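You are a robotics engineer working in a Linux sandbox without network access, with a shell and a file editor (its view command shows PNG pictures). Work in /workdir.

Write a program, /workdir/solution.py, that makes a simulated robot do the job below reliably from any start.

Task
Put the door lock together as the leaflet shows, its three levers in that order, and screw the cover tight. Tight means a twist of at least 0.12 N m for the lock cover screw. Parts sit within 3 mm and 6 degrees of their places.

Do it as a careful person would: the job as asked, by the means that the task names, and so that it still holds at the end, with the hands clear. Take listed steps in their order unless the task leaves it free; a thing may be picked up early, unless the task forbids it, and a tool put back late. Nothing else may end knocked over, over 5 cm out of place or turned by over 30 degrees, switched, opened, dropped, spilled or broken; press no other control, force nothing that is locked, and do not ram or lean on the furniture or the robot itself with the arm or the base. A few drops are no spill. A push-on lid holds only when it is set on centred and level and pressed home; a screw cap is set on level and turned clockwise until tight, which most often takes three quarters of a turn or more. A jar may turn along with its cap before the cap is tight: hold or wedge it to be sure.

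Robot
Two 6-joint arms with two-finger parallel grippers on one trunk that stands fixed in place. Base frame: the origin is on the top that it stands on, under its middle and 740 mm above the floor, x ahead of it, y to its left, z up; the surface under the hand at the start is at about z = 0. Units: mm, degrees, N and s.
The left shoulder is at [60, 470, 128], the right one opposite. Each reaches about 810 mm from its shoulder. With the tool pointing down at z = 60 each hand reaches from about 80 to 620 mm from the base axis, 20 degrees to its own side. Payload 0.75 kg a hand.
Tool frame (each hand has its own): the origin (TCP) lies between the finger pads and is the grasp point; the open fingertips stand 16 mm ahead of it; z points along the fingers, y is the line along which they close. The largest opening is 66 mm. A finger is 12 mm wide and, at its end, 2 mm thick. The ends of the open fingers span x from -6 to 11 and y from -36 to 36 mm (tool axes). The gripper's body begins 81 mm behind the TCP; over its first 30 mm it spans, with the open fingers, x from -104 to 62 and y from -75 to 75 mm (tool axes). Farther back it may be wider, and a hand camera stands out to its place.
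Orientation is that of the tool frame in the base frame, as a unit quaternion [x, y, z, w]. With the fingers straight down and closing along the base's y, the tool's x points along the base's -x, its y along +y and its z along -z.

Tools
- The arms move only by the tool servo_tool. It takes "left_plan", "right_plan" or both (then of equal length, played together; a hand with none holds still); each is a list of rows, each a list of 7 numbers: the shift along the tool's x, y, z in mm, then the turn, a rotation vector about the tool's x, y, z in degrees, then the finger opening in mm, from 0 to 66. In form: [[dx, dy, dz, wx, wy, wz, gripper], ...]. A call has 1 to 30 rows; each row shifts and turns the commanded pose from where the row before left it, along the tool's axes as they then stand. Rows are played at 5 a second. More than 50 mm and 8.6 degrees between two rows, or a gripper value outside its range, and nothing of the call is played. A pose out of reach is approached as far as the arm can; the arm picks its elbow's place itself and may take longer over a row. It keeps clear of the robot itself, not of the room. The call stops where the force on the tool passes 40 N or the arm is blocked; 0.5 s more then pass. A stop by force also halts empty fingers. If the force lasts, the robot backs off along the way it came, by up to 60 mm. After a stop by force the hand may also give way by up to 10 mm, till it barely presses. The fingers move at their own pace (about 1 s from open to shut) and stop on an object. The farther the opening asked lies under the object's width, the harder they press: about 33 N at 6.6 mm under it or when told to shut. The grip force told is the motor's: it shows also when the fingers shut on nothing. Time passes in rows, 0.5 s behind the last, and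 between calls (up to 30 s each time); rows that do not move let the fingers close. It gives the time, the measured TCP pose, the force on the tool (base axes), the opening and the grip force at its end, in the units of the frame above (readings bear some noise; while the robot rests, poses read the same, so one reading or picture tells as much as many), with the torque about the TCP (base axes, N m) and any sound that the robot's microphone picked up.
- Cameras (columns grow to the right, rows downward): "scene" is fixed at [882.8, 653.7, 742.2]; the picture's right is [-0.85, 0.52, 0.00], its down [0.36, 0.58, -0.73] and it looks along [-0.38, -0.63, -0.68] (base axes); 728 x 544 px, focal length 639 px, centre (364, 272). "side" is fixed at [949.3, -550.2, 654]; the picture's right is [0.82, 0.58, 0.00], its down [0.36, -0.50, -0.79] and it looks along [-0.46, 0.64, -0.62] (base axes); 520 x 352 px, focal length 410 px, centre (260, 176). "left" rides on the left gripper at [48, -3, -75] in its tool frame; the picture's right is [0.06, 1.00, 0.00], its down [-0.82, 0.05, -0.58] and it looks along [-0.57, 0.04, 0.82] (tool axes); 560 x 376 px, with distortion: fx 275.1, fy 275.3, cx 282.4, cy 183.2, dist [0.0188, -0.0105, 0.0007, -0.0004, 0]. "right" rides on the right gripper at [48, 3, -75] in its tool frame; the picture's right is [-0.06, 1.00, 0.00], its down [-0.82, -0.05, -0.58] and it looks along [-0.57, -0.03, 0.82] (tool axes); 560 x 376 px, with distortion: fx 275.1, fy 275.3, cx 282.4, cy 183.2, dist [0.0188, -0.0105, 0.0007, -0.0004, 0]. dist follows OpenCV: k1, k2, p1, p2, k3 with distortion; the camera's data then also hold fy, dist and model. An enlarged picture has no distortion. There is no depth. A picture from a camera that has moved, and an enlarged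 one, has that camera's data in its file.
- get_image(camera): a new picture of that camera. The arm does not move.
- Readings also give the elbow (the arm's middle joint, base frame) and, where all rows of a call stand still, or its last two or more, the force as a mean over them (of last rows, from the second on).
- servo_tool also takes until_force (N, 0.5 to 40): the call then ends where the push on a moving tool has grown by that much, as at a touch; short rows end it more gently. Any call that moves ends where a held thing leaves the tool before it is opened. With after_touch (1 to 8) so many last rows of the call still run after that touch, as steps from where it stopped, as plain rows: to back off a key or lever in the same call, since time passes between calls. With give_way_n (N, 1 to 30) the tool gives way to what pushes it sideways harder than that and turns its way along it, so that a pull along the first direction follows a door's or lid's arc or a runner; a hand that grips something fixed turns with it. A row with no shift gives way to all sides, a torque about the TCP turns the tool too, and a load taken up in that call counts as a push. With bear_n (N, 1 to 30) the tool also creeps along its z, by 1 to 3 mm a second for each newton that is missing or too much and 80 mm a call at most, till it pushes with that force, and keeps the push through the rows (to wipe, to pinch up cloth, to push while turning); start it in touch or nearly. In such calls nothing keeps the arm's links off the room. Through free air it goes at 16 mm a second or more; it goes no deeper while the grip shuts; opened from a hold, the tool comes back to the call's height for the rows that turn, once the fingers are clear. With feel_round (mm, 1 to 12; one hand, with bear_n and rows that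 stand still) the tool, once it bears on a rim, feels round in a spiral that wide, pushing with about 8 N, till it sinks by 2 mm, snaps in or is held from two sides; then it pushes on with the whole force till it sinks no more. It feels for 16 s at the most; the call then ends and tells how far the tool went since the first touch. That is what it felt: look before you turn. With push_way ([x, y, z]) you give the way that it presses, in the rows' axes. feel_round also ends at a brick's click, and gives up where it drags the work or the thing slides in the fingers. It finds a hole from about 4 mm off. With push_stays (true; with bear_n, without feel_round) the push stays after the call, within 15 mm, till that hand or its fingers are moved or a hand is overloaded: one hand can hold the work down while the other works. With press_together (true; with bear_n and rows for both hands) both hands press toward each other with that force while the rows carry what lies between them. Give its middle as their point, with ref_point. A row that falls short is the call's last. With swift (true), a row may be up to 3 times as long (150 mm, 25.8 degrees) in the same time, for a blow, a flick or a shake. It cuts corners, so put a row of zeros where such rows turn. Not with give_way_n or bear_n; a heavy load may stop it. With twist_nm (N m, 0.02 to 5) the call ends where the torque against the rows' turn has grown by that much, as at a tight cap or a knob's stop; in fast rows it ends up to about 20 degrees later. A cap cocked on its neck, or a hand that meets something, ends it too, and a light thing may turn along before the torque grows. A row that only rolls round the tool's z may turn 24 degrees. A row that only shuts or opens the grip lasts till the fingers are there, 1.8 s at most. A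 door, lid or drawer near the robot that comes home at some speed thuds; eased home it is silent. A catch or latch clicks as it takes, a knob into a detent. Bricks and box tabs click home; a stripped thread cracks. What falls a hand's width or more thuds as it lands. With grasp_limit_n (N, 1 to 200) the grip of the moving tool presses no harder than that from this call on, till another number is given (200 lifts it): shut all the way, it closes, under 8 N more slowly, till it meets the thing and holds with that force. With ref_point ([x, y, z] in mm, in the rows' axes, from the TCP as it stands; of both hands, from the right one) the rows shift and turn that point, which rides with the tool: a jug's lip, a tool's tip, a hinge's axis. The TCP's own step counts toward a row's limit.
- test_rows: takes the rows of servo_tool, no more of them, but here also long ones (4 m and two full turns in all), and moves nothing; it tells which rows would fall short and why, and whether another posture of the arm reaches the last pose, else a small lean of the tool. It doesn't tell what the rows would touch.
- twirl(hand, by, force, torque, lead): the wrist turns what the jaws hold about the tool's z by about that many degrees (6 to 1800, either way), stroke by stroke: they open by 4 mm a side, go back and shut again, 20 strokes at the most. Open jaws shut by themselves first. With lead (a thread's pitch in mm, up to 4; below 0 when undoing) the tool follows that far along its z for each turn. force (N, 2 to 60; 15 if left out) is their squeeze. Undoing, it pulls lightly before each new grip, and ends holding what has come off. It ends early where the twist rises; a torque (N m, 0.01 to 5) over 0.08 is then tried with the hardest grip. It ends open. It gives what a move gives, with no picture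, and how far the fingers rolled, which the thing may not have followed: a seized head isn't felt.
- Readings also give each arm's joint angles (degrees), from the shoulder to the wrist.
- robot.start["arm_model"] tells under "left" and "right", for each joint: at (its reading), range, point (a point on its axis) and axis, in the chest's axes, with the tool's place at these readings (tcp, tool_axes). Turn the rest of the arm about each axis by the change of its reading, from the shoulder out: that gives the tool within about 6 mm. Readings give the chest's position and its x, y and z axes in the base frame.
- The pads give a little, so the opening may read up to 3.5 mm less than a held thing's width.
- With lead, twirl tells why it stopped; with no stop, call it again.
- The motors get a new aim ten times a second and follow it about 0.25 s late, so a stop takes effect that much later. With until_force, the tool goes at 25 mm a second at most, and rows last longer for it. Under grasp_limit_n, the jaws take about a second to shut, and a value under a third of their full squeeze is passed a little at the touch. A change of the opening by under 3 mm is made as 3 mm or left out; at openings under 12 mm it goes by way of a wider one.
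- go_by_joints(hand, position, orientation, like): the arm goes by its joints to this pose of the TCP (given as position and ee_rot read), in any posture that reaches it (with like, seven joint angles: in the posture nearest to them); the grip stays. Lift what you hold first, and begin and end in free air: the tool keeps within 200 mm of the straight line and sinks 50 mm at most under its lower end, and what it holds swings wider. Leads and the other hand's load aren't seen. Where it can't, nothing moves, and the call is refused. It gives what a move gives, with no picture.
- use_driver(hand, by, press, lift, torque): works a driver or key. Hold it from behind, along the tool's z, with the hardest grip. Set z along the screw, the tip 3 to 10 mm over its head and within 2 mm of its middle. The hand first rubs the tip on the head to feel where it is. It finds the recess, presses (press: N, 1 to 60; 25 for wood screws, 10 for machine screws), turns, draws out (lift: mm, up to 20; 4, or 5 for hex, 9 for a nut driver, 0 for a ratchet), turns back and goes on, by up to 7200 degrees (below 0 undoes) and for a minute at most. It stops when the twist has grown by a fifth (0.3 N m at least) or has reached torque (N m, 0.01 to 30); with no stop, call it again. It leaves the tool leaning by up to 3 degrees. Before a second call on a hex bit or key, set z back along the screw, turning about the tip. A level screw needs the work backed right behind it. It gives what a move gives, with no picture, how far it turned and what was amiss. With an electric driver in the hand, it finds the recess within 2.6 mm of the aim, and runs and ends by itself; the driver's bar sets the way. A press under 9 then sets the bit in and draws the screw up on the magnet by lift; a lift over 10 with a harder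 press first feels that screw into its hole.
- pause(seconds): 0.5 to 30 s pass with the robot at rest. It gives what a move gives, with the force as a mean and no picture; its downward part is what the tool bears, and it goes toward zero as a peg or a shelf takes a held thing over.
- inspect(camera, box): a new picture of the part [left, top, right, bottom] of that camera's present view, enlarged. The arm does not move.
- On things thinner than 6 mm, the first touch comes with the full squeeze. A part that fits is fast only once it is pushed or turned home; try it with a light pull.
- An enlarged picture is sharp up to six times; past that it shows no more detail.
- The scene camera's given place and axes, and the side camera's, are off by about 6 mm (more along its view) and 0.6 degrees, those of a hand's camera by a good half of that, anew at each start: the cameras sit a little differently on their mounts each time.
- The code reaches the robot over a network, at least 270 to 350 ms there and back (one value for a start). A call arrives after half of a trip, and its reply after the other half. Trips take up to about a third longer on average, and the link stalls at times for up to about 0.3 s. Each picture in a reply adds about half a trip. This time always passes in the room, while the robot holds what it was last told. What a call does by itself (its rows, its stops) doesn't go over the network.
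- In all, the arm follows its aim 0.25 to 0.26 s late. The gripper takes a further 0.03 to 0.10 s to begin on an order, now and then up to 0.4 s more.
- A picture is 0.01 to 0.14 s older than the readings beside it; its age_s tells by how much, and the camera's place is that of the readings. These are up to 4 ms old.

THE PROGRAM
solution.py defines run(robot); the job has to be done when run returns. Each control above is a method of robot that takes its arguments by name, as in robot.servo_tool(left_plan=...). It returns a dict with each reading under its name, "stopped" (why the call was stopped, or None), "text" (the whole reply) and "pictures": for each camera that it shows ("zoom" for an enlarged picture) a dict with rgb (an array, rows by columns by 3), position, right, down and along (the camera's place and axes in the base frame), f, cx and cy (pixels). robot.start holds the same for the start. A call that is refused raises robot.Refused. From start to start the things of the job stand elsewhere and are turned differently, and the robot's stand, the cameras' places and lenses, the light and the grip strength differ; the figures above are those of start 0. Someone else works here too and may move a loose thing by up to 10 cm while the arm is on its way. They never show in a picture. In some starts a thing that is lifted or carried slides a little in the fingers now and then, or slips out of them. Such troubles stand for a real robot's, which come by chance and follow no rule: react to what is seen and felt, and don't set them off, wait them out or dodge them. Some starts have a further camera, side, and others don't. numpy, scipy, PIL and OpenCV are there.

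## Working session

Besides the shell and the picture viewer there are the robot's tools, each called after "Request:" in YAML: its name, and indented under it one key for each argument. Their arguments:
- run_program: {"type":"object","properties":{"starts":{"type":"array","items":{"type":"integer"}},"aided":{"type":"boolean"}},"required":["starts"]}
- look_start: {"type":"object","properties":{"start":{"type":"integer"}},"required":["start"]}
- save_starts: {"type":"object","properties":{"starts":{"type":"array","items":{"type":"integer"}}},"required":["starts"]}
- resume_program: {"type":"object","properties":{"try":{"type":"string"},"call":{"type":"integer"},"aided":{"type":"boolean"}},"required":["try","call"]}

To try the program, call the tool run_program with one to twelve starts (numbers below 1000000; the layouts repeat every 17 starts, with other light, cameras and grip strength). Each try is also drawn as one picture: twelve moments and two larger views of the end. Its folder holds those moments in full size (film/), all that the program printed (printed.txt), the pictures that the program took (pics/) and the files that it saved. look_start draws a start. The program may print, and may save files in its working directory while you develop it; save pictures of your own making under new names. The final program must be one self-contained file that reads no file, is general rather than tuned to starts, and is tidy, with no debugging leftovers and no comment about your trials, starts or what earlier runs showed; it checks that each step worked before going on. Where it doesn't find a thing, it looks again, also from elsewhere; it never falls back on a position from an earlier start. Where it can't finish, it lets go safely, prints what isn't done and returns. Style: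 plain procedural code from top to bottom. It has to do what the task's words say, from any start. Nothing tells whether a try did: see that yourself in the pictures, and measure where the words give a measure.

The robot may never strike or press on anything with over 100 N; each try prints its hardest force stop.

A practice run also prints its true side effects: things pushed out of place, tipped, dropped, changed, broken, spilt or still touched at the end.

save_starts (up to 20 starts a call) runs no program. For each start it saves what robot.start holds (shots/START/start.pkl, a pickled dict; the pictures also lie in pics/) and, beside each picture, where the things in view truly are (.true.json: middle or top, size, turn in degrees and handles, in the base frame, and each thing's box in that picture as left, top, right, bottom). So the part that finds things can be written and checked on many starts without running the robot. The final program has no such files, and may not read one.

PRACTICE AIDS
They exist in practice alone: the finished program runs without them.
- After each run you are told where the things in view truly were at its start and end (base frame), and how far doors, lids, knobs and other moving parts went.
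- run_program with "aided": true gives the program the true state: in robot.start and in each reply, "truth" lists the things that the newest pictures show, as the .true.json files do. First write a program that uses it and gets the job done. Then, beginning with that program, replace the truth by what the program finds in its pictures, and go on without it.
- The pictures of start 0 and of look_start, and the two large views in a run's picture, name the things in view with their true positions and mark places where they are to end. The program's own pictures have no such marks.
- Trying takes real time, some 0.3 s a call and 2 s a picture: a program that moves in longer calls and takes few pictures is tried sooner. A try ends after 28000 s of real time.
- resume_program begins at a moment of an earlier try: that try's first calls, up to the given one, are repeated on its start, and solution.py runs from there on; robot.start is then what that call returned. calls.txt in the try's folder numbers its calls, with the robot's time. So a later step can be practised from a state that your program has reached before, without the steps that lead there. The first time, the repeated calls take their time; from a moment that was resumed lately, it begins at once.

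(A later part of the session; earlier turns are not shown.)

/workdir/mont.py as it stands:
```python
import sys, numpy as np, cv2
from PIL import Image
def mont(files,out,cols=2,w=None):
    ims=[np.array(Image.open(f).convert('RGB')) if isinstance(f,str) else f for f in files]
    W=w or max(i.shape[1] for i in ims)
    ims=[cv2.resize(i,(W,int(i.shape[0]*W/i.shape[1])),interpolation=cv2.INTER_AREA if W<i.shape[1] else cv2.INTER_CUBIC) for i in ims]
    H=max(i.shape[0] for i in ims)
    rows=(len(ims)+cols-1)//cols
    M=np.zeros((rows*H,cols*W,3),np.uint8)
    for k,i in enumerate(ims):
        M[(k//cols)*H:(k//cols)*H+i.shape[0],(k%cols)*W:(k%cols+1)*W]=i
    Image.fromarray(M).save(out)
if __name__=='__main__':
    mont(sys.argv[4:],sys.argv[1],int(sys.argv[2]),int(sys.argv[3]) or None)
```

```bash
cd /workdir; cat src/88_drive.py src/90_run.py; cat dev/x.py; cat dev/sum.sh dev/w.sh dev/ed.py; ls dev
```

```text
# ---------------------------------------------------------------- turning the screws

LEAD, HOME = 0.8, 36.2    # the thread's pitch, and the height of a screw's foot when its head bears on the cover
TWIST = 0.22              # N m read at the wrist: the 0.12 asked for, and the most that the wrist's own friction adds


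def hole_of(screw, height=0.0):
    """The point this high above the cover, on the screw's axis."""
    return apply(place("case"), (*SEATS[screw][:2, 3], WALL + 2.6 + height))


def standing(screw):
    """The gap between a screw's head and the cover."""
    return (inv(place("case")) @ place(screw))[2, 3] - HOME


def over_hole(hand, screw, height, roll, tool):
    """The hand with the tool, a frame that rides on it, upright over the screw's hole."""
    return facing_pose(hand, hole_of(screw, height), 0, roll) @ swing(tool[:3, 2], -UP) @ shift(*-tool[:3, 3])


def free_rolls(hand, screw, tool):
    """The first and last roll of the longest clockwise stroke for which the hand has reach and room."""
    def free(roll):
        T = over_hole(hand, screw, 0, roll, tool)
        return bool(effort(hand, T) < np.inf and room(gripper(34), T, partner(hand)) > 15)
    runs = [list(rolls) for good, rolls in itertools.groupby(range(155, -156, -10), free) if good]
    rolls = max(runs, key=len, default=[0])
    if rolls[0] - rolls[-1] < 60:
        raise Trouble("the %s hand has no room to turn the %s" % (hand, screw))
    return rolls[0], rolls[-1]


def bring_holes(hand, screws):
    """Move the case if the hand cannot hold the driver upright over these screws with ease."""
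    if max(effort(hand, facing_pose(hand, hole_of(screw, 75), 0, 0)) for screw in screws) > 2.2:
        bring_case(hand, screws)


def turn_wrist(hand, degrees):
    send(hand, [command[hand] + (0, 0, 0, 0, 0, degrees * k / 14) for k in range(1, 15)], degrees=23)


def run_down(hand, screw):
    """Spin a screw that stands in its hole down to the cover with the fingertips."""
    pinch, left = shift(-2.5, 0, 0) @ DOWN, standing(screw) / LEAD * 360 + 60
    make_way_for(hand)
    first, last = free_rolls(hand, screw, pinch)
    travel(hand, over_hole(hand, screw, 30, first, pinch), 18)
    insist(hand, "cover", 0.42, adrift("cover", 2, 2))
    glide(hand, over_hole(hand, screw, 13, first, pinch), 8)
    settle(hand, over_hole(hand, screw, 12, first, pinch), 1.5, 2)
    while left > 0:
        insist(hand, "cover", 0.42)
        settle(hand, over_hole(hand, screw, max(0.7, standing(screw) / 2), first, pinch), 0.9, 0.7, 1, 12)
        if not 6 < set_fingers(hand, 0) < 10.5:
            break
        stroke = min(first - last, left + 30)
        sunk, left = np.clip(standing(screw), 0, LEAD * stroke / 370), left - 0.97 * stroke
        believe(screw, shift(*SEATS[screw][:2, 3], HOME + standing(screw) - sunk), (0.2, 0.2, 1, 1, 1, 1), on="case")
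        loosen("case", (2.5, 2.5, 0, 0, 0, 1.5))
        turn_wrist(hand, stroke)
        set_fingers(hand, 17)
        turn_wrist(hand, -stroke)
    let_go(hand, 17)
    review(hand, screw)


def engage(hand, screw, roll):
    """Set the driver's tip into the recess of the screw's head."""
    def goal(height):
        return over_hole(hand, screw, standing(screw) + 4.1 + height, roll, state["driver"])
    travel(hand, goal(24))
    for height in (12, 3, 3, 3, 3):
        check_load(hand, "driver")
        insist(hand, "cover", 0.42, adrift("cover", 1, 1))
        look_from_afar("driver", "cover")
        settle(hand, goal(height), 1, 1.5, 0.8)
        if height == 3:
            if settle(hand, goal(-0.8), 1, 0.9, 1, 6, free=False):
                return
            glide(hand, goal(7), 5, free=False)
    raise Trouble("the driver does not find the recess of the %s" % screw)


def drive(hand, screw):
    """Press the driver into the screw's head and turn it in small steps. Gives the twist that it then bears."""
    call_witness(hand, hole_of(screw))
    first, last = free_rolls(hand, screw, state["driver"])
    first, twists = min(first, last + 220), [0.0]
    engage(hand, screw, first)
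    for down, degrees in [(2.4, 0)] * 3 + [(0, 8)] * ((first - last) // 8):
        off = (hole_of(screw) - place("driver")[:3, 3])[:2]
        if norm(off) > 9 or twists[-1] > 0.36 or min(twists[-5:]) > TWIST:
            break
        aim = shift(*0.7 * off, -down) @ links(hand, command[hand])[2] @ state["driver"] @ rz(-degrees) @ inv(state["driver"])
        twists.append(-tip(hand)[:3, 2] @ send(hand, [solve(hand, aim)])[hand + "_wrist_torque"])
    relax(hand)
    loosen("case", (2, 2, 0, 0, 0, 3))
    glide(hand, shift(0, 0, 24) @ tip(hand), 5, free=False)
    return min(twists[-2:])
# ---------------------------------------------------------------- the job


def hand_for(name):
    if name not in state:
        return "left" if name in ("cover", "driver", *SCREWS) else "right"
    return nearer_hand((2 * place(name) + place("case"))[:3, 3] / 3)


def bring_in(hand, name):
    """Pick a thing up and seat it; where no grip serves for both, put it down so that it lies better."""
    make_way_for(hand)
    spot, plans = free_spot(hand, name), [seat_costs(hand, name)]
    cost, k, width = best_grip(hand, name, place(name), plans[0])
    while cost > len(plans) * TOLL + 1.5 and len(plans) < 4:
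        plans.append(detour_costs(hand, name, spot, plans[-1]))
        cost, k, width = best_grip(hand, name, place(name), plans[-1])
    if cost == np.inf:
        now["missed"][name] = place(name)[:3, 3]
        raise Trouble("the %s hand finds no grip on the %s" % (hand, name))
    pick(hand, name, k, width)
    cost, seating, drop = seat_plan(hand, name, seatings(name))
    detour, T = put_plan(hand, name, spot, plans[-2:][0]) if cost > TOLL else (np.inf, None)
    if detour < cost:
        put_down(hand, name, T)
    elif cost == np.inf:
        raise Trouble("the %s cannot be seated as it lies in the fingers" % name)
    else:
        insert(hand, name, seating, drop)
        review(hand, name)


def fit_part(name):
    locate("case")
    locate(name)
    if not seated(name):
        hand = hand_for(name)
        bring_case(hand, [other for other in PARTS[PARTS.index(name):] if hand_for(other) == hand])
        bring_in(hand, name)
    return seated(name)


def check_inside():
    """Before the cover hides them, see that the parts which nothing holds down are still in their seats."""
    locate("case")
    hand = look_over(place("case")[:3, 3] + 30 * UP)
    insist(hand, "case", 0.42, adrift("case", 2, 2))
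    for name in ("latch", "follower", "spring", LEVERS[-1]):
        if not look_at(hand, name, 0.42, adrift(name, 1, 3)):
            now["missed"][name] = place(name)[:3, 3]
    return all(map(fit_part, PARTS[:7]))


def fit_screw(name):
    if not (fit_part("cover") and fit_part(name)):
        return False
    if standing(name) > 0.5:
        hand = hand_for("driver")
        bring_holes(hand, [name])
        run_down(hand, name)
    return seated(name) and standing(name) < 0.5


def stow_driver():
    """Have the driver stand in its block."""
    if "driver" in now["missed"]:
        now["missed"]["tool board"] = place("tool board")[:3, 3]
        locate("tool board")
        block = (place("tool board") @ SEATS["driver"])[:3, 3]
        if find_in_seat("driver", look_over(block + 50 * UP), block):
            del now["missed"]["driver"]
    locate("driver")
    if not seated("driver"):
        bring_in(nearer_hand(place("driver")[:3, 3]), "driver")
    return seated("driver")


def tighten_screws():
    """Fetch the driver, give each screw its twist and put the driver back."""
    if not (all(map(fit_screw, SCREWS)) and stow_driver()):
        return False
    hand = hand_for("driver")
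    bring_holes(hand, SCREWS)
    make_way_for(hand)
    cost, k, width = best_grip(hand, "driver", place("driver"), FROM_BEHIND)
    if cost == np.inf:
        raise Trouble("the %s hand finds no grip on the driver" % hand)
    pick(hand, "driver", k, width)
    for screw in SCREWS * 4:
        if screw not in now["tight"] and drive(hand, screw) >= TWIST:
            now["tight"].add(screw)
    recover()
    return len(now["tight"]) == len(SCREWS)


def recover():
    """Set down what a hand still holds and bring both hands clear."""
    for hand in HANDS:
        load = load_of(hand)
        if load and width_of(hand) < 0.5:
            now["missed"][load] = place(load)[:3, 3]
            forget(load)
        elif load:
            glide(hand, shift(0, 0, max(75 - corners_of(load)[:, 2].min(), 0)) @ tip(hand), 8, free=False)
            set_aside(hand, load)
        if not load_of(hand) and tip(hand)[2, 3] < 90:
            let_go(hand, max(width_of(hand) + 6, opening[hand]))


def set_aside(hand, name):
    """Put the driver into its block, and anything else down on a free spot in any way that the hand can."""
    if name == "driver" and seat_plan(hand, name, SEATS[name][None])[0] < np.inf:
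        now["witnesses"].discard(other_hand(hand))
        insert(hand, name, SEATS[name], 0)
        return review(hand, name)
    spot = free_spot(hand, name)
    T = put_plan(hand, name, spot, np.zeros(len(GRIPS[name][0])))[1]
    if T is None:
        T = spot @ on_bench(name, frame(place(name)[:3, :3]))
        T = shift(0, 0, max(2 - apply(T @ inv(state[name]), gripper(width_of(hand))["corners"])[:, 2].min(), 0)) @ T
    put_down(hand, name, T)


def withdraw():
    for hand in HANDS:
        park(hand)
    return True


def persist(step, *arguments, tries=10):
    """Repeat a step until it tells that its work is done. Gives None then, else the reason for its failure."""
    reason = "it did not come right"
    for _ in range(tries):
        try:
            recover()
            if step(*arguments):
                return None
        except (Trouble, now["robot"].Refused) as trouble:
            reason = trouble
    return reason


STEPS = [("finding the parts", survey), *[("fitting the " + name, fit_part, name) for name in PARTS[:7]],
         ("checking the parts in the case", check_inside), ("fitting the cover", fit_part, "cover"),
         *[("fitting the " + name, fit_screw, name) for name in SCREWS],
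         ("tightening the screws", tighten_screws), ("putting the driver back", stow_driver)]


def run(robot):
    wake(robot)
    for k, (_, step, *arguments) in enumerate(STEPS):
        reason = persist(step, *arguments)
        if reason:
            print("Not done: %s (%s)." % ("; ".join(title for title, *_ in STEPS[k:]), reason))
            break
    if persist(withdraw, tries=4):
        print("Not done: bringing the hands clear.")
"""Development only: the source pieces plus logging helpers, for experiments run as solution.py."""
import sys; sys.path.insert(0,'/workdir/dev')
from load import *
import time,pickle,traceback
LOG=None
def log(*a):
    global LOG
    if LOG is None: LOG=open('log.txt','w')
    print('%6.1f'%(now['reading']['time_s'] if 'reading' in now else 0),*[np.round(x,2) if isinstance(x,(float,np.ndarray)) else x for x in a],file=LOG,flush=True)
NAMES={'rim lock case':'case','latch bolt':'latch','latch spring':'spring','spindle follower':'follower','dead bolt':'dead bolt','brass lock lever':'brass lever','blued lock lever':'blued lever','copper lock lever':'copper lever','lock cover':'cover','lock leaflet':'leaflet','short screwdriver':'driver','lock cover board':'tool board','lock parts board':'parts board','lock cover screw':'screw'}
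def flat_of(T): return np.r_[T[:3,3],heading(T[:3,0]),angle(T[:3,2],UP)]
shots=[0]
def snap(view,names,tag=''):
    im=draw(view,[(MODELS[n],place(n)) for n in names if n in state],1)
    shots[0]+=1; cv2.putText(im,'%d %s'%(shots[0],tag),(4,16),0,.5,(255,255,0),1); Image.fromarray(im).save('v%03d.jpg'%shots[0],quality=88)
_accept=accept; __all__=None; del __all__
def accept(name,view,T,info):
    step=gap(place(name),T); s=_accept(name,view,T,info)
    log('  saw',name,view['camera'],'step',step,'surprise %.0f'%s,'support %.2f'%support(MODELS[name],place(name),view,neighbours(name))[0]); return s
import load as _l; _l.accept=accept
def seed(robot):
    """Park, calibrate, and take the furniture from the truth."""
    wake(robot)
    for h in HANDS: park(h); calibrate_fingers(h)
    truth=list(robot.start['truth'])
    for cam in robot.start['pictures']:
        if cam not in HANDS: truth+=[t for t in robot.get_image(camera=cam)['truth'] if t['name'] not in [u['name'] for u in truth]]
    for t in truth:
        if NAMES.get(t['name']) in FURNITURE: believe(NAMES[t['name']],truth_pose(t),(2,2,.2,.05,.05,1))
        if NAMES.get(t['name'])=='driver': believe('driver',shift(*t['centre'][:2],12)@rz(t['yaw']+95),(5,5,2,2,2,5))
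    for cam in robot.start['pictures']:
        if cam in HANDS: continue
        for n in FURNITURE[:3]:
            if n in state: observe(n,zoom(cam,corners_of(n),20),.35)
    return truth
def tell(h,tag=''):
    r=now['reading']; log(tag,h,tip(h)[:3,3],'F',np.array(r[h+'_contact_force']),'M',np.array(r[h+'_wrist_torque']),'w',r[h+'_gripper_width'],r[h+'_grasp_force'],r['stopped'])
def traced(fn,fmt):
    """Replace a source function by one that logs its result."""
    f=getattr(_l,fn)
    def g(*a,**k):
        r=f(*a,**k); fmt(r,*a,**k); return r
    setattr(_l,fn,g); globals()[fn]=g
traced('search',lambda r,name,view,point,att: log('    search',name,view['camera'],point[:2].round(),len(att),'score %.2f'%r[0],flat_of(r[1])))
def tile(view,name,tag=''):
    im=cv2.resize(draw(view,[(MODELS[name],place(name))],2,crop=30),(280,210),interpolation=cv2.INTER_AREA); cv2.putText(im,tag,(3,12),0,.4,(255,255,0),1); return im
def wrapped(fn,before=None,after=None):
    f=getattr(_l,fn)
    def g(*a,**k):
        if before: before(*a,**k)
        try: r=f(*a,**k)
        except Trouble as e: log('!!',fn,e); raise
        if after: after(r,*a,**k)
        return r
    setattr(_l,fn,g); globals()[fn]=g
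TILES=[]
def keep(view,names,tag='',size=(400,270)):
    im=draw(view,[(MODELS[n],place(n)) for n in names if n in state],1) if 0 else view['rgb'].copy()
    for i,n in enumerate(names):
        if n in state: im=draw(view,[(MODELS[n],place(n))],1,neighbours(n),im)
    shots[0]+=1; cv2.putText(im,'%d %s'%(shots[0],tag),(4,18),0,.65,(255,255,0),2); Image.fromarray(im).save('v%03d.jpg'%shots[0],quality=85); return shots[0]
def _obs(r,name,view,*a,**k):
    n=keep(view,[name],name+(' ok' if r else ' NO')); log('  observe #%d'%n,name,view['camera'],r,'' if r else 'share %.2f len %d'%tuple(now['last'][:2]))
wrapped('match',after=lambda r,*a,**k: now.__setitem__('last',r))
wrapped('observe',after=_obs)
wrapped('enter',after=lambda r,name,view,*a: log('ENTER #%d'%keep(view,[name],'enter '+name),name,view['camera'],flat_of(place(name))))
_calls=[0]
wrapped('send',after=lambda r,*a,**k: _calls.__setitem__(0,_calls[0]+1))
wrapped('settle',before=lambda *a,**k: now.__setitem__('c0',_calls[0]),after=lambda r,hand,T,*a,**k: log('  settle',r,'calls',_calls[0]-now['c0'],gap(tip(hand),T)))
wrapped('grasp',after=lambda r,hand,*a: tell(hand,'  grasp'))
wrapped('best_grip',after=lambda r,hand,name,T,*a,**k: log('best_grip',hand,name,r,'lean %.0f'%angle((T@GRIPS[name][0][r[1]])[:3,2],-UP),GRIPS[name][0][r[1]][:3,3]))
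def seat_err(name):
    return min((gap(SEATS[name]@a,inv(place(BASES[name]))@place(name)) for a in ALIKE.get(name,[np.eye(4)])),key=lambda g:norm(g[3:]))
def _play(r,hand,path,*a,**k):
    if now.get('insink') and load_of(hand): log('     sink',now['insink'],seat_err(now['insink']),'F',np.array(r[hand+'_contact_force']),true_seat(now['insink']))
wrapped('play',after=_play)
wrapped('sink',before=lambda hand,*a: now.__setitem__('insink',load_of(hand)),after=lambda r,*a: now.pop('insink'))
wrapped('slide_case',after=lambda r,step,pivot: log('   drag step',step[[0,1,5]],'case',flat_of(place('case'))[[0,1,3]],'F',np.array(now['reading'][now['hand']+'_contact_force'])))
wrapped('drag_case',before=lambda hand,handle,k,w,route: (now.__setitem__('hand',hand),log('DRAG',hand,handle,flat_of(place('case'))[[0,1,3]],'->',flat_of(route[-1])[[0,1,3]],len(route))),after=lambda r,*a: log('DRAGGED',flat_of(place('case'))[[0,1,3]]))
wrapped('seat_plan',after=lambda r,hand,name,*a: log('seat_plan',name,'cost %.2f drop %.1f lean %.0f'%(r[0],r[2],angle((r[1]@inv(state[name]))[:3,2],-UP))))
wrapped('put_plan',after=lambda r,hand,name,*a: log('put_plan',name,'cost %.2f'%r[0],r[1] is not None and flat_of(r[1])))
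wrapped('put_down',before=lambda hand,name,T: log('PUT DOWN',name,flat_of(T)))
wrapped('look_at_seat',after=lambda r,hand,name: log('  at seat',name,seat_err(name),true_seat(name)))
wrapped('review',after=lambda r,hand,name: log('REVIEW',name,seated(name),seat_err(name)))
wrapped('locate',before=lambda name: (name not in state or name in now['missed']) and log('LOCATE',name,now['missed'].get(name)))
for _n in ('fit_part','recover','survey','fit_screw','bring_in','run_down'): wrapped(_n)
TABLES=('state','slots','carrier','shoulder','joints','opening','command','bias','doubt')
def checkpoint(tag):
    n=now['robot'].n
    pickle.dump(({k:v for k,v in now.items() if k!='robot'},{t:getattr(_l,t) for t in TABLES},n),open('cp_%s.pkl'%tag.replace(' ','_'),'wb')); log('CHECKPOINT',tag,'call',n,'cpu %.0f'%time.process_time())
def restore(robot,run,tag):
    a,b,n=pickle.load(open('/workdir/runs/%s/cp_%s.pkl'%(run,tag),'rb')); now.update(a,robot=robot); robot.n=n
    for t in TABLES: getattr(_l,t).update(b[t])
def true_of(name):
    """The truth's entry nearest to the believed place of a thing."""
    c=apply(place(name),MIDDLES[name]); ts=[t for t in now['reading'].get('truth',[]) if NAMES.get(t['name'])==name.split()[-1] or NAMES.get(t['name'])==name]
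    t=min(ts,key=lambda t:norm(t['centre']-c),default=None)
    return t and (t['centre'],t['yaw'],t['tilt'])
def true_seat(name):
    """The true middle of a thing relative to its seat, in the base's frame."""
    a,b=true_of(name),true_of(BASES[name])
    return a and b and ('TRUE',(apply(inv(shift(*b[0][:2],0)@rz(b[1])),a[0])-apply(SEATS[name],MIDDLES[name])).round(1).tolist(),'tilt',a[2])
wrapped('turn_wrist',after=lambda r,hand,d: d>0 and log('  stroke',int(d),'w',now['reading'][hand+'_gripper_width'],'z %.1f'%tip(hand)[2,3],[true_of(s) for s in SCREWS if s in state and carrier[s]=='case'],true_of('case')))
def _drive(r,hand,screw): log('DRIVE',screw,'twist %.2f'%r,now.pop('tw'),true_of(screw),true_of('case'))
wrapped('drive',before=lambda hand,screw: (now.update(tw=[],sc=screw),log('drive from',true_of(screw),true_of('case'),'standing %.1f'%standing(screw))),after=_drive)
wrapped('send',after=lambda r,hand,*a,**k: 'tw' in now and tip(hand)[2,3]<116 and now['tw'].append((round(r[hand+'_wrist_torque'][2]*100),round(r[hand+'_contact_force'][2]),*(place('driver')[:3,3]-hole_of(now['sc'],4.1)).round(1).tolist())))
def _inside(r,*a):
    for n in PARTS[:7]: log('INSIDE',n,true_seat(n),(true_of(n) and true_of('case') and wrap(true_of(n)[1]-true_of('case')[1])))
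wrapped('check_inside',after=_inside)
def go(robot,run=None,first=0,last=99):
    """The whole job with checkpoints; or its rest from the checkpoint before step `first` of an earlier run."""
    robot=rec.Rec(robot); t0=time.time()
    if run: restore(robot,run,str(first)); now.setdefault('tight',set())
    else: wake(robot)
    try:
        for k,(title,step,*arguments) in enumerate(STEPS):
            if not first<=k<last: continue
            log('====',k,title,'real %.0f'%(time.time()-t0)); checkpoint(str(k))
            reason=persist(getattr(_l,step.__name__) if step.__name__!='g' else step,*arguments)
            if reason: log('GAVE UP',title,reason); print('GAVE UP',title,reason); break
        log('==== END',persist(withdraw,tries=4),'real %.0f'%(time.time()-t0),'cpu %.0f'%time.process_time())
    except Exception:
        log('CRASH',traceback.format_exc()); print('CRASH',traceback.format_exc()[-300:])
#!/bin/bash
# sum.sh run : one line per step, with troubles
for d in /workdir/runs/$1*; do echo "## $(basename $d)"; grep -E '====|!! (fit_part|fit_screw|recover|survey|check_inside|drive|bring_in)|GAVE|CRASH|LOCATE|PUT DOWN|REVIEW.*False|DRAGGED|DRIVE' $d/log.txt | awk '!(/!!/ && $1==p){print} {p=(/!!/?$1:"")}' | sed -e 's/np.float64//g; s/  */ /g; s/\.0\([],]\)/\1/g; s/fitting the //; s/==== /=/; s/ real [0-9]*$//; s/^ *//; s/^\([0-9]*\)\.[0-9]/\1/' | cut -c1-${2:-70} | tr '\n' '|'; echo; done
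#!/bin/bash
# w.sh run t0 t1 [drop-pattern] [width]: compact log between two times
awk -v a=$2 -v b=$3 '$1+0>=a && $1+0<=b' /workdir/runs/$1/log.txt | grep -v -E "search|saw |settle True|CHECK|${4:-zzzz}" | sed -e 's/np.float64//g; s/np.int64//g; s/  */ /g; s/\[ /[/g; s/ \]/]/g; s/\(\.[0-9]\)[0-9]*/\1/g; s/\.0\([], ]\)/\1/g; s/observe //; s/^ //; s/^\([0-9]*\)\.[0-9]/\1/' | cut -c1-${5:-130}
def sub(p,a,b):
    p='/workdir/'+p; s=open(p).read(); assert s.count(a)==1,(p,a,s.count(a)); open(p,'w').write(s.replace(a,b))
def block(p,a,b,new):
    p='/workdir/'+p; s=open(p).read(); i=s.index(a); j=s.index(b,i+1) if b else len(s); open(p,'w').write(s[:i]+new+s[j:])
def fn(p,name,new):
    """Replace a top-level function."""
    import re
    p='/workdir/'+p; s=open(p).read(); i=s.index('def %s('%name); m=re.search(r'\n\n\n+(?=\S)',s[i:]); j=i+m.start() if m else len(s)
    if new.strip(): open(p,'w').write(s[:i]+new.strip('\n')+(s[j:] if m else '\n'))
    else: open(p,'w').write(s[:i]+(s[i+m.end():] if m else ''))
__pycache__
an1.py
an2.py
an3.py
an4.py
an5.py
an6.py
an7.py
an8.py
ba.py
ed.py
kin.py
layout.py
lg.sh
load.py
m_boards.py
m_bolts.py
m_case.py
m_driver.py
m_fing.py
m_small.py
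m_spring.py
measure.py
rec.py
sheet.py
sol_screws.py
sum.sh
t_find.py
t_plan.py
t_screw.py
t_screw2.py
t_screw3.py
t_screw4.py
w.sh
x.py
```

View /workdir/start0/pics/000_scene.png

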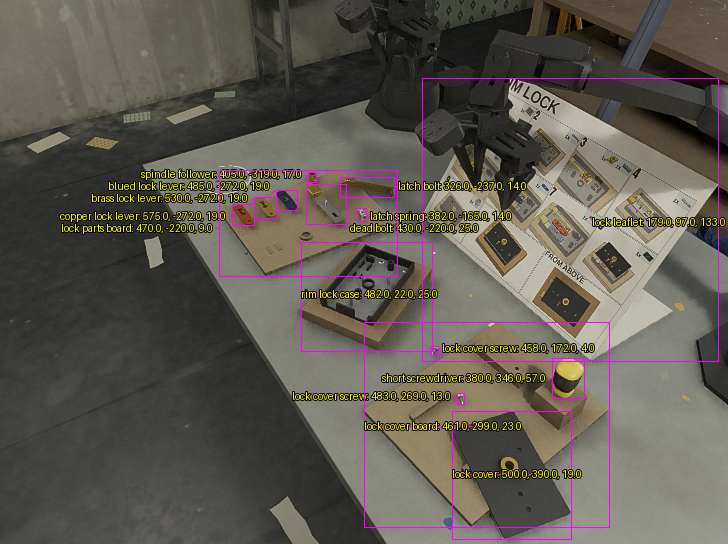

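```bash
cd /workdir; dev/sum.sh 028 60 | cut -c1-3800; cat dev/load.py dev/rec.py
```

```text
## 028_start0
0 =0 finding the parts|107 =1 latch|172 DRAGGED [370.65 -12.88 -90.25]|177 !! bring_in the latch is not where it was|182 LOCATE latch [ 329.57 -235.43 10.12]|229 =2 follower|272 =3 spring|321 =4 dead bolt|380 =5 brass lever|434 =6 blued lever|488 =7 copper lever|508 !! bring_in the right arm was stopped: stopped in row 1 |515 !! bring_in the copper lever lies otherwise than it seem|520 !! bring_in the right hand finds no grip on the copper l|520 LOCATE copper lever [ 588.21 -272.84 12.98]|537 !! bring_in the right hand finds no grip on the copper l|537 LOCATE copper lever [ 589.34 -271.71 13.1 ]|554 !! bring_in the right hand finds no grip on the copper l|554 LOCATE copper lever [ 589.39 -271.58 13.11]|572 !! bring_in the right hand finds no grip on the copper l|572 LOCATE copper lever [ 589.39 -271.57 13.11]|590 !! bring_in the right hand finds no grip on the copper l|590 LOCATE copper lever [ 589.39 -271.57 13.12]|609 !! bring_in the right hand finds no grip on the copper l|609 LOCATE copper lever [ 589.39 -271.58 13.11]|626 !! bring_in the right hand finds no grip on the copper l|626 LOCATE copper lever [ 589.39 -271.58 13.1 ]|644 !! bring_in the right hand finds no grip on the copper l|644 GAVE UP copper lever the right hand finds no grip on the|644 =END None real 903 cpu 117|
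## 028_start1
0 =0 finding the parts|74 =1 latch|123 DRAGGED [374.64 -51.9 93.1 ]|169 =2 follower|221 =3 spring|279 REVIEW spring False [ 1.75 -0.23 4.99 -0.46 -0.54 0.01]|326 REVIEW spring False [ 7.38 -0.72 6.26 -0.17 -1.64 -3.64]|372 =4 dead bolt|435 =5 brass lever|485 =6 blued lever|526 =7 copper lever|578 =8 checking the parts in the case|609 !! bring_in the fingers did not get hold of the copper l|616 LOCATE follower [374.86 -47.1 27.95]|640 PUT DOWN follower [ 426.36 -423.67 12.21 -120. 105. ]|671 LOCATE follower [ 426.22 -423.28 13.34]|714 PUT DOWN follower [ 422.25 -431.3 2.91 60. 20. ]|744 LOCATE follower [ 422.24 -431.29 4.39]|790 !! bring_in the right hand finds no grip on the copper l|802 LOCATE copper lever [405.32 -52.9 35.9 ]|934 !! bring_in the copper lever is not in the fingers as it|943 CRASH Traceback (most recent call last):|
## 028_start13
0 =0 finding the parts|84 =1 latch|131 DRAGGED [378.6 -23.77 -93.8 ]|217 =2 follower|243 PUT DOWN follower [ 406.33 -396.36 12.21 -30. 105. ]|262 LOCATE follower [ 409.17 -396.27 13.1 ]|295 PUT DOWN follower [ 412.25 -391.3 2.91 60. 20. ]|313 LOCATE follower [ 411.88 -391.13 3.1 ]|356 =3 spring|429 =4 dead bolt|446 !! bring_in the dead bolt is not where it was|451 LOCATE dead bolt [ 387.52 -249.82 14.43]|511 =5 brass lever|563 =6 blued lever|616 =7 copper lever|638 !! bring_in the right arm was stopped: stopped in row 2 |643 LOCATE copper lever [ 563.95 -309.73 29.3 ]|690 =8 checking the parts in the case|702 =9 cover|752 DRAGGED [ 407.26 90.87 -105.14]|795 =10 first screw|935 !! bring_in the first screw does not go down into its se|940 PUT DOWN first screw [ 425.03 497.1 1.76 -120. 56. ]|989 !! bring_in the case is not where it was|992 PUT DOWN cover [560. 500. 0.5 0. 0. ]|1009 LOCATE case [408.87 88.73 0.38]|1013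 LOCATE cover [560.2 500.1 0.64]|1075 LOCATE first screw [426.05 497.63 2.87]|1210 !! bring_in the first screw does not go down into its s|1215 PUT DOWN first screw [418.5 505.61 1.76 15. 56. ]|1263 !! bring_in the case is not where it was|1266 PUT DOWN cover [560. 500. 0.5 0. 0. ]|1283 LOCATE case [407.45 93.3 -0.54]|1288 LOCATE cover [560.69 498.65 0.15]|1376 !! bring_in the case is not where it was|1379 PUT DOWN cover [560. 500. 0.5 0. 0. ]|1404 LOCATE case [420.13 88.24 -0.01]|1411 LOCATE cover [560.22 499.41 2.35]|1534 !! bring_in the cover does not go down into its seat|1538 PUT DOWN cover [560. 500. 0.5 0. 0. ]|1555 LOCATE cover [559.28 499.06 0.91]|1664 !! bring_in the case is not where it was|1667 PUT DOWN cover [560. 500. 0.5 0. 0. ]|1684 LOCATE case [414.65 104.04 -0.06]|1691 LOCATE cover [559.74 498.72 1.23]|1833 !! bring_in the cover does not go down into its seat|1836 PUT DOWN cover [560. 500. 0.5 0. 0. ]|1853 LOCATE cover [559.45 497.87 1.63]|1982 !! bring_in the cover does not go down into its seat|1985 PUT DOWN cover [560. 500. 0.5 0. 0. ]|2011 LOCATE cover [559.98 497.11 2.5 ]|2085 !! bring_in the case is not where it was|2085 GAVE UP first screw the case is not where it was|2088 PUT DOWN cover [560. 500. 0.5 90. 0. ]|2112 =END None real 4449 cpu 150|
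## 028_start2
0 =0 finding the parts|98 =1 latch|147 DRAGGED [373.08 -36.16 0.81]|294 !! bring_in the latch does not go down into its seat|298 PUT DOWN latch [ 424.83 -441.29 1.32 -105. 0. ]|323 LOCATE latch [ 426.42 -440.5 4.3 ]|464 !! bring_in the latch does not go down into its seat|467 PUT DOWN latch [ 424.83 -441.29 0.5 -105. 0. ]|494 LOCATE latch [ 424.95 -441.06 4.55]|627 !! bring_in the latch does not go down into its seat|630 PUT DOWN latch [ 417.5 -435.67 0.52 30. 0. ]|662 LOCATE latch [ 417.01 -434.87 3.82]|720 =2 follower|758 =3 spring|764 !! bring_in the right hand finds no grip on the spring|764 LOCATE spring [ 603.01 -123.74 8.57]|856 =4 dead bolt|899 =5 brass lever|957 =6 blued lever|1008 =7 copper lever|1071 =8 checking the parts in the case|1081 =9 cover|1147 DRAGGED [387.58 127.14 3.17]|1269 !! bring_in the cover does not go down into its seat|1272 PUT DOWN cover [420. 500. 0.5 45. 0. ]|1297 LOCATE cover [421.23 501.17 3.2 ]|1418 !! bring_in the cover does not go down into its seat|1421 PUT DOWN cover [420. 500. 0.5 0. 0. ]|1447 LOCATE cover [420.7 499.42 3.47]|1579 !! bring_in the cover does not go down into its seat|1582 PUT DOWN cover [420. 500. 0.5 0. 0. ]|1603 LOCATE cover [421.8 500.58 1.93]|1646 !! bring_in the case is not where it was|1649 PUT DOWN cover [420. 500. 0.5 0. 0. ]|1675 LOCATE case [420.72 150.49 -0.28]|1678 LOCATE cover [420.95 498.94 2.38]|1760 =10 first screw|1958 =11 second screw|1958 !! bring_in the left hand finds no grip on the second s|1958 LOCATE second screw [399.53 200.29 18.85]|2035 !! bring_in the second screw is not where it was|2041 LOCATE second screw [394.59 203.81 22.32]|2086 !! bring_in the second screw is not where it was|2092 LOCATE second screw [394.19 204.34 22.55]|2155 !! bring_in the fingers did not get hold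 of the second |2203 PUT DOWN second screw [ 425.7 496.71 9.16 -112.9 110. ]|2223 LOCATE second screw [425.95 497.12 9.68]|2427 !! fit_screw the left arm was stopped: stopped in row 9|2431 =12 tightening the screws|2491 DRIVE first screw twist 0.33 [(2, 1, -0.8, 0.9, -1.1), |2537 DRIVE second screw twist 0.31 [(-1, 5, 0.6, 0.4, -1.0),|2567 =13 putting the driver back|2577 =END None real 4591 cpu 331|
## 028_start3
0 =0 finding the parts|139 =1 latch|189 DRAGGED [381.06 -59.75 -10.72]|247 =2 follower|293 =3 spring|349 =4 dead bolt|375 !! bring_in the fingers did not get hold of the dead bol|422 =5 brass lever|479 =6 blued lever|541 =7 copper lever|563 !! bring_in the right arm was stopped: stopped in row 2 |568 LOCATE copper lever [ 556.65 -326.95 27.73]|583 !! bring_in the fingers did not get hold of the copper l|642 =8 checking the parts in the case|714 =9 cover|792 DRAGGED [369.11 104.43 2.86]|825 !! bring_in the case is not where it was|828 PUT DOWN cover [420. 500. 0.5 0. 0. ]|848 LOCATE case [368.26 105.07 0.47]|853 LOCATE cover [420.59 500.85 1.37]|902 !! bring_in the case is not where it was|905 PUT DOWN cover [420. 500. 0.5 0. 0. ]|923 LOCATE case [367.93 105.91 -0.14]|926 LOCATE cover [420.02 499.36 1.28]|1005 =10 first screw|1038 PUT DOWN first screw [415.2 495.2 2.47 135. 76. ]|1053 LOCATE first screw [412.49 494.96 2.78]|1262 =11 second screw|1291 PUT DOWN second screw [420. 493.21 2.47 180. 76. ]|1310 LOCATE second screw [418.92 494.07 3.05]|1325 !! bring_in the second screw is not where it was|1330 LOCATE second screw [419.78 493.08 3.59]|1539 =12 tightening the screws|1615 DRIVE first screw twist 0.34 [(-3, 0, 1.6, -0.1, -0.0),|1676 DRIVE second screw twist 0.05 [(-1, 4, 1, 0.3, -0.1), (|1727 DRIVE second screw twist 0.33 [(3, 0, -1, -1.8, 1.0), (|1765 =13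 putting the driver back|1774 =END None real 3675 cpu 159|
## 028_start4
0 =0 finding the parts|115 =1 latch|173 DRAGGED [388.11 -75.29 -12.55]|232 =2 follower|238 !! bring_in the right hand finds no grip on the follower|238 LOCATE follower [ 502.94 -177.99 8.64]|243 !! bring_in the right hand finds no grip on the follower|243 LOCATE follower [ 501.92 -178.15 8.36]|260 !! bring_in the right hand finds no grip on the follower|260 LOCATE follower [ 500.39 -179.32 8.29]|278 !! bring_in the right hand finds no grip on the follower|278 LOCATE follower [ 502.71 -177.84 8.31]|296 !! bring_in the right hand finds no grip on the follower|296 LOCATE follower [ 500.65 -178.73 8.1 ]|314 !! bring_in the right hand finds no grip on the follower|314 LOCATE follower [ 501.7 -178.12 8.22]|332 !! bring_in the right hand finds no grip on the follower|332 LOCATE follower [ 501.19 -179.19 8.27]|350 !! bring_in the right hand finds no grip on the follower|350 LOCATE follower [ 502.3 -177.63 8.32]|369 !! bring_in the right hand finds no grip on the follower|369 LOCATE follower [ 501.7 -178.19 8.2 ]|388 !! bring_in the right hand finds no grip on the follower|388 GAVE UP follower the right hand finds no grip on the fol|410 =END None real 628 cpu 173|
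## 028_start5
0 =0 finding the parts|128 =1 latch|181 DRAGGED [364.18 17.92 98.71]|194 !! fit_part the case is not where it was|199 LOCATE case [364.18 17.92 -0.06]|256 DRAGGED [342.67 19.16 93. ]|300 =2 follower|357 =3 spring|410 =4 dead bolt|480 =5 brass lever|530 =6 blued lever|577 =7 copper lever|657 =8 checking the parts in the case|675 =9 cover|711 DRAGGED [336.4 77.73 92.03]|730 !! bring_in the left arm was stopped: stopped in row 6 (|735 LOCATE cover [602.98 432.3 45.05]|778 =10 first screw|809 !! bring_in the fingers did not get hold of the first sc|827 !! bring_in the first screw lies otherwise than it seeme|871 !! bring_in the fingers did not get hold of the first sc|908 !! bring_in the first screw lies otherwise than it seeme|927 !! bring_in the first screw is not where it was|933 LOCATE first screw [468.48 260.33 6.3 ]|962 !! bring_in the fingers did not get hold of the first sc|986 !! bring_in the first screw lies otherwise than it seeme|1048 !! bring_in the fingers did not get hold of the first s|1053 !! bring_in the left hand finds no grip on the first sc|1088 LOCATE first screw [470.53 260.5 3.57]|1121 !! bring_in the fingers did not get hold of the first s|1121 GAVE UP first screw the fingers did not get hold of the|1132 =END None real 1648 cpu 278|
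## 028_start6
0 =0 finding the parts|87 =1 latch|137 DRAGGED [430.59 31.89 124.82]|178 DRAGGED [367.88 18.88 88.14]|208 DRAGGED [337.5 -16.38 88.15]|220 !! bring_in the latch is not where it was|225 LOCATE latch [ 328.1 -244.37 9.06]|279 =2 follower|328 =3 spring|348 PUT DOWN spring [ 400. -360. 5.5 90. 0. ]|369 LOCATE spring [ 398.64 -360.43 6.9 ]|373 !! bring_in the right hand finds no grip on the spring|373 LOCATE spring [ 399.55 -358.27 -2.85]|384 !! bring_in the right hand finds no grip on the spring|384 LOCATE spring [ 399.28 -358.91 -1.57]|397 !! bring_in the right hand finds no grip on the spring|397 LOCATE spring [ 400.14 -356.98 -1.9 ]|470 =4 dead bolt|475 !! recover the right hand cannot reach that far|478 !! recover the right hand cannot reach that far|480 !! recover the right hand cannot reach that far|482 !! recover the right hand cannot reach that far|484 !! recover the right hand cannot reach that far|487 !! recover the right hand cannot reach that far|489 !! recover the right hand cannot reach that far|492 !! recover the right hand cannot reach that far|494 !! recover the right hand cannot reach that far|496 !! recover the right hand cannot reach that far|496 GAVE UP dead bolt the right hand cannot reach that far|499 !! recover the right hand cannot reach that far|501 !! recover the right hand cannot reach that far|503 !! recover the right hand cannot reach that far|506 !! recover the right hand cannot reach that far|506 =END the right hand cannot reach that far real 685 cpu 7|
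"""Development only: runs the source pieces in one namespace."""
import glob,sys
sys.path.insert(0,'/workdir/dev'); sys.path.insert(0,'/workdir')
for _f in sorted(glob.glob('/workdir/src/*.py')): exec(compile(open(_f).read(),_f,'exec'))
from PIL import Image
from mont import mont
import rec
np.set_printoptions(precision=2,suppress=True,linewidth=170)
def draw(view,items,k=1,others=(),im=None,crop=None):
    im=cv2.resize(view['rgb'],None,fx=k,fy=k,interpolation=cv2.INTER_CUBIC) if im is None else im
    allp=[]
    for n,(m,T) in enumerate(items):
        s=showing(m,T,view,others); px=(project(view,apply(T,m['points'][s]))+.5)*k-.5; allp.append(px)
        for p in px: cv2.circle(im,(int(p[0]*16),int(p[1]*16)),10,[(255,0,0),(0,255,0),(0,255,255),(255,0,255)][n%4],-1,cv2.LINE_AA,4)
    if crop and len(np.vstack(allp)):
        p=np.vstack(allp); c=(p.min(0)+p.max(0))/2; s=max((p.max(0)-p.min(0))*[1,1.33])/2+crop
        im=cv2.getRectSubPix(im,(int(2*s),int(1.5*s)),tuple(map(float,c)))
    return im
def ortho(view,T,z,xr,yr,k,grid=10):
    xs=np.arange(xr[0],xr[1],1/k); ys=np.arange(yr[1],yr[0],-1/k); X,Y=np.meshgrid(xs,ys)
    px=project(view,apply(T,np.stack([X,Y,0*X+z],-1))).astype(np.float32)
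    im=cv2.remap(view['rgb'],px[...,0],px[...,1],cv2.INTER_CUBIC)
    im=(255*(im/255.)**.7).astype(np.uint8)
    for x in np.arange(np.ceil(xr[0]/grid)*grid,xr[1],grid):
        cv2.putText(im,'%d'%x,(int((x-xr[0])*k)-8,12),0,.4,(255,0,0),1)
        for y in np.arange(np.ceil(yr[0]/grid)*grid,yr[1],grid):
            cv2.drawMarker(im,(int(round((x-xr[0])*k)),int(round((yr[1]-y)*k))),(255,0,0),0,5,1)
    for y in np.arange(np.ceil(yr[0]/grid)*grid,yr[1],grid): cv2.putText(im,'%d'%y,(0,int((yr[1]-y)*k)+4),0,.4,(255,0,0),1)
    return im
def truth_pose(t): return shift(t['centre'][0],t['centre'][1],0)@rz(t['yaw'])
"""Development only: records all calls of a try, and loads them again with their pictures."""
import pickle,glob,os,time
import numpy as np
class Rec:
    def __init__(s,robot):
        s._r=robot; s.start=robot.start; s.Refused=robot.Refused; s._f=open('log.pkl','wb'); s._put('start',{},robot.start); s.tag=None; s.n=0
    def _put(s,name,k,r):
        r=dict(r); r['pictures']={c:{a:b for a,b in p.items() if a!='rgb'} for c,p in r.get('pictures',{}).items()}
        pickle.dump((name,k,r,getattr(s,'tag',None) if name!='start' else None),s._f); s._f.flush()
    def __getattr__(s,name):
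        if name.startswith('_'): raise AttributeError(name)
        def call(**k):
            s.n+=1; r=getattr(s._r,name)(**k); s._put(name,k,r); return r
        return call
def load(d):
    L=[]
    with open(d+'/log.pkl','rb') as f:
        while True:
            try: L.append(pickle.load(f))
            except (EOFError,pickle.UnpicklingError): break
    files=sorted(glob.glob(d+'/pics/*.png'),key=lambda f:int(os.path.basename(f).split('_')[0]))
    for n,k,r,t in L:
        for c,p in r['pictures'].items():
            f=[x for x in files if x.endswith('_'+c+'.png')]
            if f: p['file']=f[0]; files.remove(f[0])
    return L
def rgb(p):
    from PIL import Image
    if 'rgb' not in p: p['rgb']=np.array(Image.open(p['file']).convert('RGB'))
    return p
```

```bash
cd /workdir; dev/w.sh 028_start0 488 540 zzz 170; echo; dev/w.sh 028_start3 541 600 zzz 170; echo; dev/w.sh 028_start13 616 650 zzz 170; echo; dev/w.sh 028_start5 711 740 zzz 170
```

```text
488 #111 case right True 
488 #112 blued lever right True 
488 REVIEW blued lever True [-0.5 0 0 1.7 0.1 -0.7]
488 ==== 7 fitting the copper lever real 707
494 best_grip right copper lever ((0.6), (540), 35) lean 2 [-2. 0. 1.5]
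501 #113 copper lever right True 
503 #114 copper lever right True 
508 !! send the right arm was stopped: stopped in row 1 (right hand): the held thing left the tool; the commanded pose is now the measured one
508 !! send the right arm was stopped: stopped in row 1 (right hand): the held thing left the tool; the commanded pose is now the measured one
508 !! play the right arm was stopped: stopped in row 1 (right hand): the held thing left the tool; the commanded pose is now the measured one
508 !! grasp the right arm was stopped: stopped in row 1 (right hand): the held thing left the tool; the commanded pose is now the measured one
508 !! bring_in the right arm was stopped: stopped in row 1 (right hand): the held thing left the tool; the commanded pose is now the measured one
508 !! fit_part the right arm was stopped: stopped in row 1 (right hand): the held thing left the tool; the commanded pose is now the measured one
513 best_grip right copper lever ((0.5), (540), 35) lean 2 [-2. 0. 1.5]
515 #115 copper lever right True 
515 !! bring_in the copper lever lies otherwise than it seemed
515 !! fit_part the copper lever lies otherwise than it seemed
520 best_grip right copper lever (inf, 0, 66) lean 163 [-10. 0. 1.5]
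520 best_grip right copper lever (inf, 0, 66) lean 163 [-10. 0. 1.5]
520 best_grip right copper lever (inf, 0, 66) lean 163 [-10. 0. 1.5]
520 best_grip right copper lever (inf, 0, 66) lean 163 [-10. 0. 1.5]
520 !! bring_in the right hand finds no grip on the copper lever
520 !! fit_part the right hand finds no grip on the copper lever
520 LOCATE copper lever [588.2 -272.8 12.9]
537 ENTER #116 copper lever scene [589.3 -271.7 13.1 86.3 22.3]
537 best_grip right copper lever (inf, 0, 66) lean 158 [-10. 0. 1.5]
537 best_grip right copper lever (inf, 0, 66) lean 158 [-10. 0. 1.5]
537 best_grip right copper lever (inf, 0, 66) lean 158 [-10. 0. 1.5]
537 best_grip right copper lever (inf, 0, 66) lean 158 [-10. 0. 1.5]
537 !! bring_in the right hand finds no grip on the copper lever
537 !! fit_part the right hand finds no grip on the copper lever
537 LOCATE copper lever [589.3 -271.7 13.1]

541 #104 case right True 
541 #105 blued lever right True 
541 REVIEW blued lever True [0.2 -0 -0.9 0.3 0.4 -0]
541 ==== 7 fitting the copper lever real 772
547 best_grip right copper lever ((0.5), (108), 35) lean 0 [-10. 0. 1.5]
551 #106 copper lever right True 
555 #107 copper lever right True 
562 grasp right [556.6 -337.1 18.3] F [-3. -0.4 1.7] M [-0 -0 0.] w 18.8 25.4 None
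563 !! send the right arm was stopped: stopped in row 2 (right hand): the held thing left the tool; the commanded pose is now the measured one
563 !! send the right arm was stopped: stopped in row 2 (right hand): the held thing left the tool; the commanded pose is now the measured one
563 !! play the right arm was stopped: stopped in row 2 (right hand): the held thing left the tool; the commanded pose is now the measured one
563 !! bring_in the right arm was stopped: stopped in row 2 (right hand): the held thing left the tool; the commanded pose is now the measured one
563 !! fit_part the right arm was stopped: stopped in row 2 (right hand): the held thing left the tool; the commanded pose is now the measured one
568 LOCATE copper lever [556.6 -326.9 27.7]
571 ENTER #108 copper lever right [556.9 -327.6 17.3 83.3 16]
571 best_grip right copper lever ((1.9), (108), 35) lean 16 [-10. 0. 1.5]
575 #109 copper lever right True 
578 #110 copper lever right True 
583 !! grasp the fingers did not get hold of the copper lever
583 !! bring_in the fingers did not get hold of the copper lever
583 !! fit_part the fingers did not get hold of the copper lever
588 best_grip right copper lever ((1.4), (111), 35) lean 11 [-10. 0. 1.5]
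594 #111 copper lever right True 
596 #112 copper lever right True 

616 #117 case right True 
616 #118 blued lever right True 
616 #119 case scene True 
616 #120 blued lever scene True 
616 #121 case side True 
616 #122 blued lever side True 
616 REVIEW blued lever True [-0.4 -0 -0.4 -0.2 -0 -0]
616 ==== 7 fitting the copper lever real 827
624 best_grip right copper lever ((0.5), (540), 35) lean 1 [-2. 0. 1.5]
630 #123 copper lever right True 
632 #124 copper lever right True 
637 grasp right [564.6 -310.3 19.5] F [-3.3 -1.1 3.5] M [0 0 -0] w 18.6 32.7 None
638 !! send the right arm was stopped: stopped in row 2 (right hand): the held thing left the tool; the commanded pose is now the measured one
638 !! send the right arm was stopped: stopped in row 2 (right hand): the held thing left the tool; the commanded pose is now the measured one
638 !! play the right arm was stopped: stopped in row 2 (right hand): the held thing left the tool; the commanded pose is now the measured one
638 !! bring_in the right arm was stopped: stopped in row 2 (right hand): the held thing left the tool; the commanded pose is now the measured one
638 !! fit_part the right arm was stopped: stopped in row 2 (right hand): the held thing left the tool; the commanded pose is now the measured one
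643 LOCATE copper lever [563.9 -309.7 29.3]
646 ENTER #125 copper lever right [570.8 -304.9 16.7 81 0.4]
646 best_grip right copper lever ((0.8), (540), 35) lean 0 [-2. 0. 1.5]

711 #135 case left True 
711 DRAGGED [336.4 77.7 92]
711 best_grip left cover ((0.0), (560), 37) lean 9 [2. 2. 5.]
721 #136 cover left True 
724 #137 cover left True 
729 grasp left [607 432.7 16.2] F [-8. -1.2 -0.4] M [0 -0.1 0] w 20.8 24 None
730 !! send the left arm was stopped: stopped in row 6 (left hand): the held thing left the tool; the commanded pose is now the measured one
730 !! send the left arm was stopped: stopped in row 6 (left hand): the held thing left the tool; the commanded pose is now the measured one
730 !! play the left arm was stopped: stopped in row 6 (left hand): the held thing left the tool; the commanded pose is now the measured one
730 !! bring_in the left arm was stopped: stopped in row 6 (left hand): the held thing left the tool; the commanded pose is now the measured one
730 !! fit_part the left arm was stopped: stopped in row 6 (left hand): the held thing left the tool; the commanded pose is now the measured one
735 LOCATE cover [602.9 432.3 45]
739 ENTER #138 cover left [602.1 434 10 -30.8 9]
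739 best_grip left cover ((0.0), (1289), 37) lean 9 [2. 2. 5.]
```

```bash
cd /workdir; awk '$1+0>=547 && $1+0<=600' runs/028_start3/log.txt | grep -v search | sed -e 's/np.float64//g; s/  */ /g' | cut -c1-170; grep -h "grasp " runs/028_start*/log.txt | sed -e 's/np.float64//g; s/  */ /g' | awk '{print}' | grep -v '!!' | head -5; python mont.py m1.png 3 1500 runs/028_start3/v{107,108,110}.jpg runs/028_start0/v{114,115}.jpg runs/028_start13/v124.jpg
```

```text
 547.4 best_grip right copper lever ((0.5435154502665569), np.int64(108), 35) lean 0 [-10. 0. 1.5]
 551.9 saw copper lever right step [-0.38 0.49 -0.59 0.24 -0.6 -0.09] surprise 0 support 0.85
 551.9 observe #106 copper lever right True 
 555.4 settle True calls 1 [ 0.98 -1.41 1.31 -0.03 -0.28 0.03]
 555.4 saw copper lever right step [-0.1 0.58 -0.62 0.05 -0.31 -0.12] surprise 1 support 0.87
 555.4 observe #107 copper lever right True 
 561.1 settle True calls 3 [-0.36 0.46 -0. 0.23 -0.11 -0.07]
 562.5 grasp right [ 556.69 -337.14 18.35] F [-3. -0.4 1.7] M [-0.01 -0.05 0. ] w 18.8 25.4 None
 563.7 !! send the right arm was stopped: stopped in row 2 (right hand): the held thing left the tool; the commanded pose is now the measured one
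 563.7 !! send the right arm was stopped: stopped in row 2 (right hand): the held thing left the tool; the commanded pose is now the measured one
 563.7 !! play the right arm was stopped: stopped in row 2 (right hand): the held thing left the tool; the commanded pose is now the measured one
 563.7 !! bring_in the right arm was stopped: stopped in row 2 (right hand): the held thing left the tool; the commanded pose is now the measured one
 563.7 !! fit_part the right arm was stopped: stopped in row 2 (right hand): the held thing left the tool; the commanded pose is now the measured one
 568.5 LOCATE copper lever [ 556.65 -326.95 27.73]
 571.3 saw copper lever right step [0. 0. 0. 0. 0. 0.] surprise 0 support 0.77
 571.3 ENTER #108 copper lever right [ 556.9 -327.69 17.38 83.3 16.06]
 571.3 best_grip right copper lever ((1.9285226264042787), np.int64(108), 35) lean 16 [-10. 0. 1.5]
 575.8 saw copper lever right step [ 2.42 2.27 -1.72 4.19 2.95 0.98] surprise 9 support 0.66
 575.8 observe #109 copper lever right True 
 578.0 settle True calls 0 [ 1.4 -0.25 -2.1 0.14 0.29 0.04]
 578.0 saw copper lever right step [-0.59 0.55 -0.88 0.84 9.41 0.02] surprise 16 support 0.70
 578.0 observe #110 copper lever right True 
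 581.5 settle True calls 1 [-0.78 0.62 -0.29 0.05 -0.08 0.45]
 583.2 !! grasp the fingers did not get hold of the copper lever
 583.2 !! bring_in the fingers did not get hold of the copper lever
 583.2 !! fit_part the fingers did not get hold of the copper lever
 588.0 best_grip right copper lever ((1.4506073127867098), np.int64(111), 35) lean 11 [-10. 0. 1.5]
 594.1 saw copper lever right step [22.49 -1.83 -7.67 -0.16 8.92 2.2 ] surprise 52 support 0.88
 594.1 observe #111 copper lever right True 
 596.5 settle True calls 0 [ 0.37 -0.39 -1.44 0.04 -0.24 -0.31]
 596.5 saw copper lever right step [-0.63 -0.47 -2.19 -1.14 -0.03 0.09] surprise 2 support 0.88
 596.5 observe #112 copper lever right True 
 143.1 grasp right [411.3 35.85 33.14] F [-0.9 -2.1 0.6] M [-0.16 0.03 0.08] w 2.8 32.9 None
 197.9 grasp right [ 268.72 -233.62 4.86] F [-1.1 -1.2 3.3] M [0.02 0.02 0.07] w 7.1 32.9 None
 247.8 grasp right [ 406.48 -317.91 15.08] F [-0.1 -1.1 3.3] M [-0.02 -0.07 -0.09] w 14.3 33.3 None
 291.5 grasp right [ 381.07 -164.27 11.15] F [-1.3 -1.8 2.6] M [ 0.02 -0.06 -0.02] w 8.7 33.1 None
 341.3 grasp right [ 430.87 -252.48 25. ] F [3.3 1. 0.2] M [ 0.04 -0.01 -0.01] w 21.1 33.1 None
```

View /workdir/m1.png

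```text
read_image /workdir/m1.png failed: ret.returncode=1, ret.stderr=b'convert: the picture is 4500x2008 pixels; each side may be at most 4096\n'
```

```bash
cd /workdir; python mont.py m1.png 3 500 runs/028_start3/v{107,108,110}.jpg runs/028_start0/v{114,115}.jpg runs/028_start13/v124.jpg
```

```text
(no output)
```

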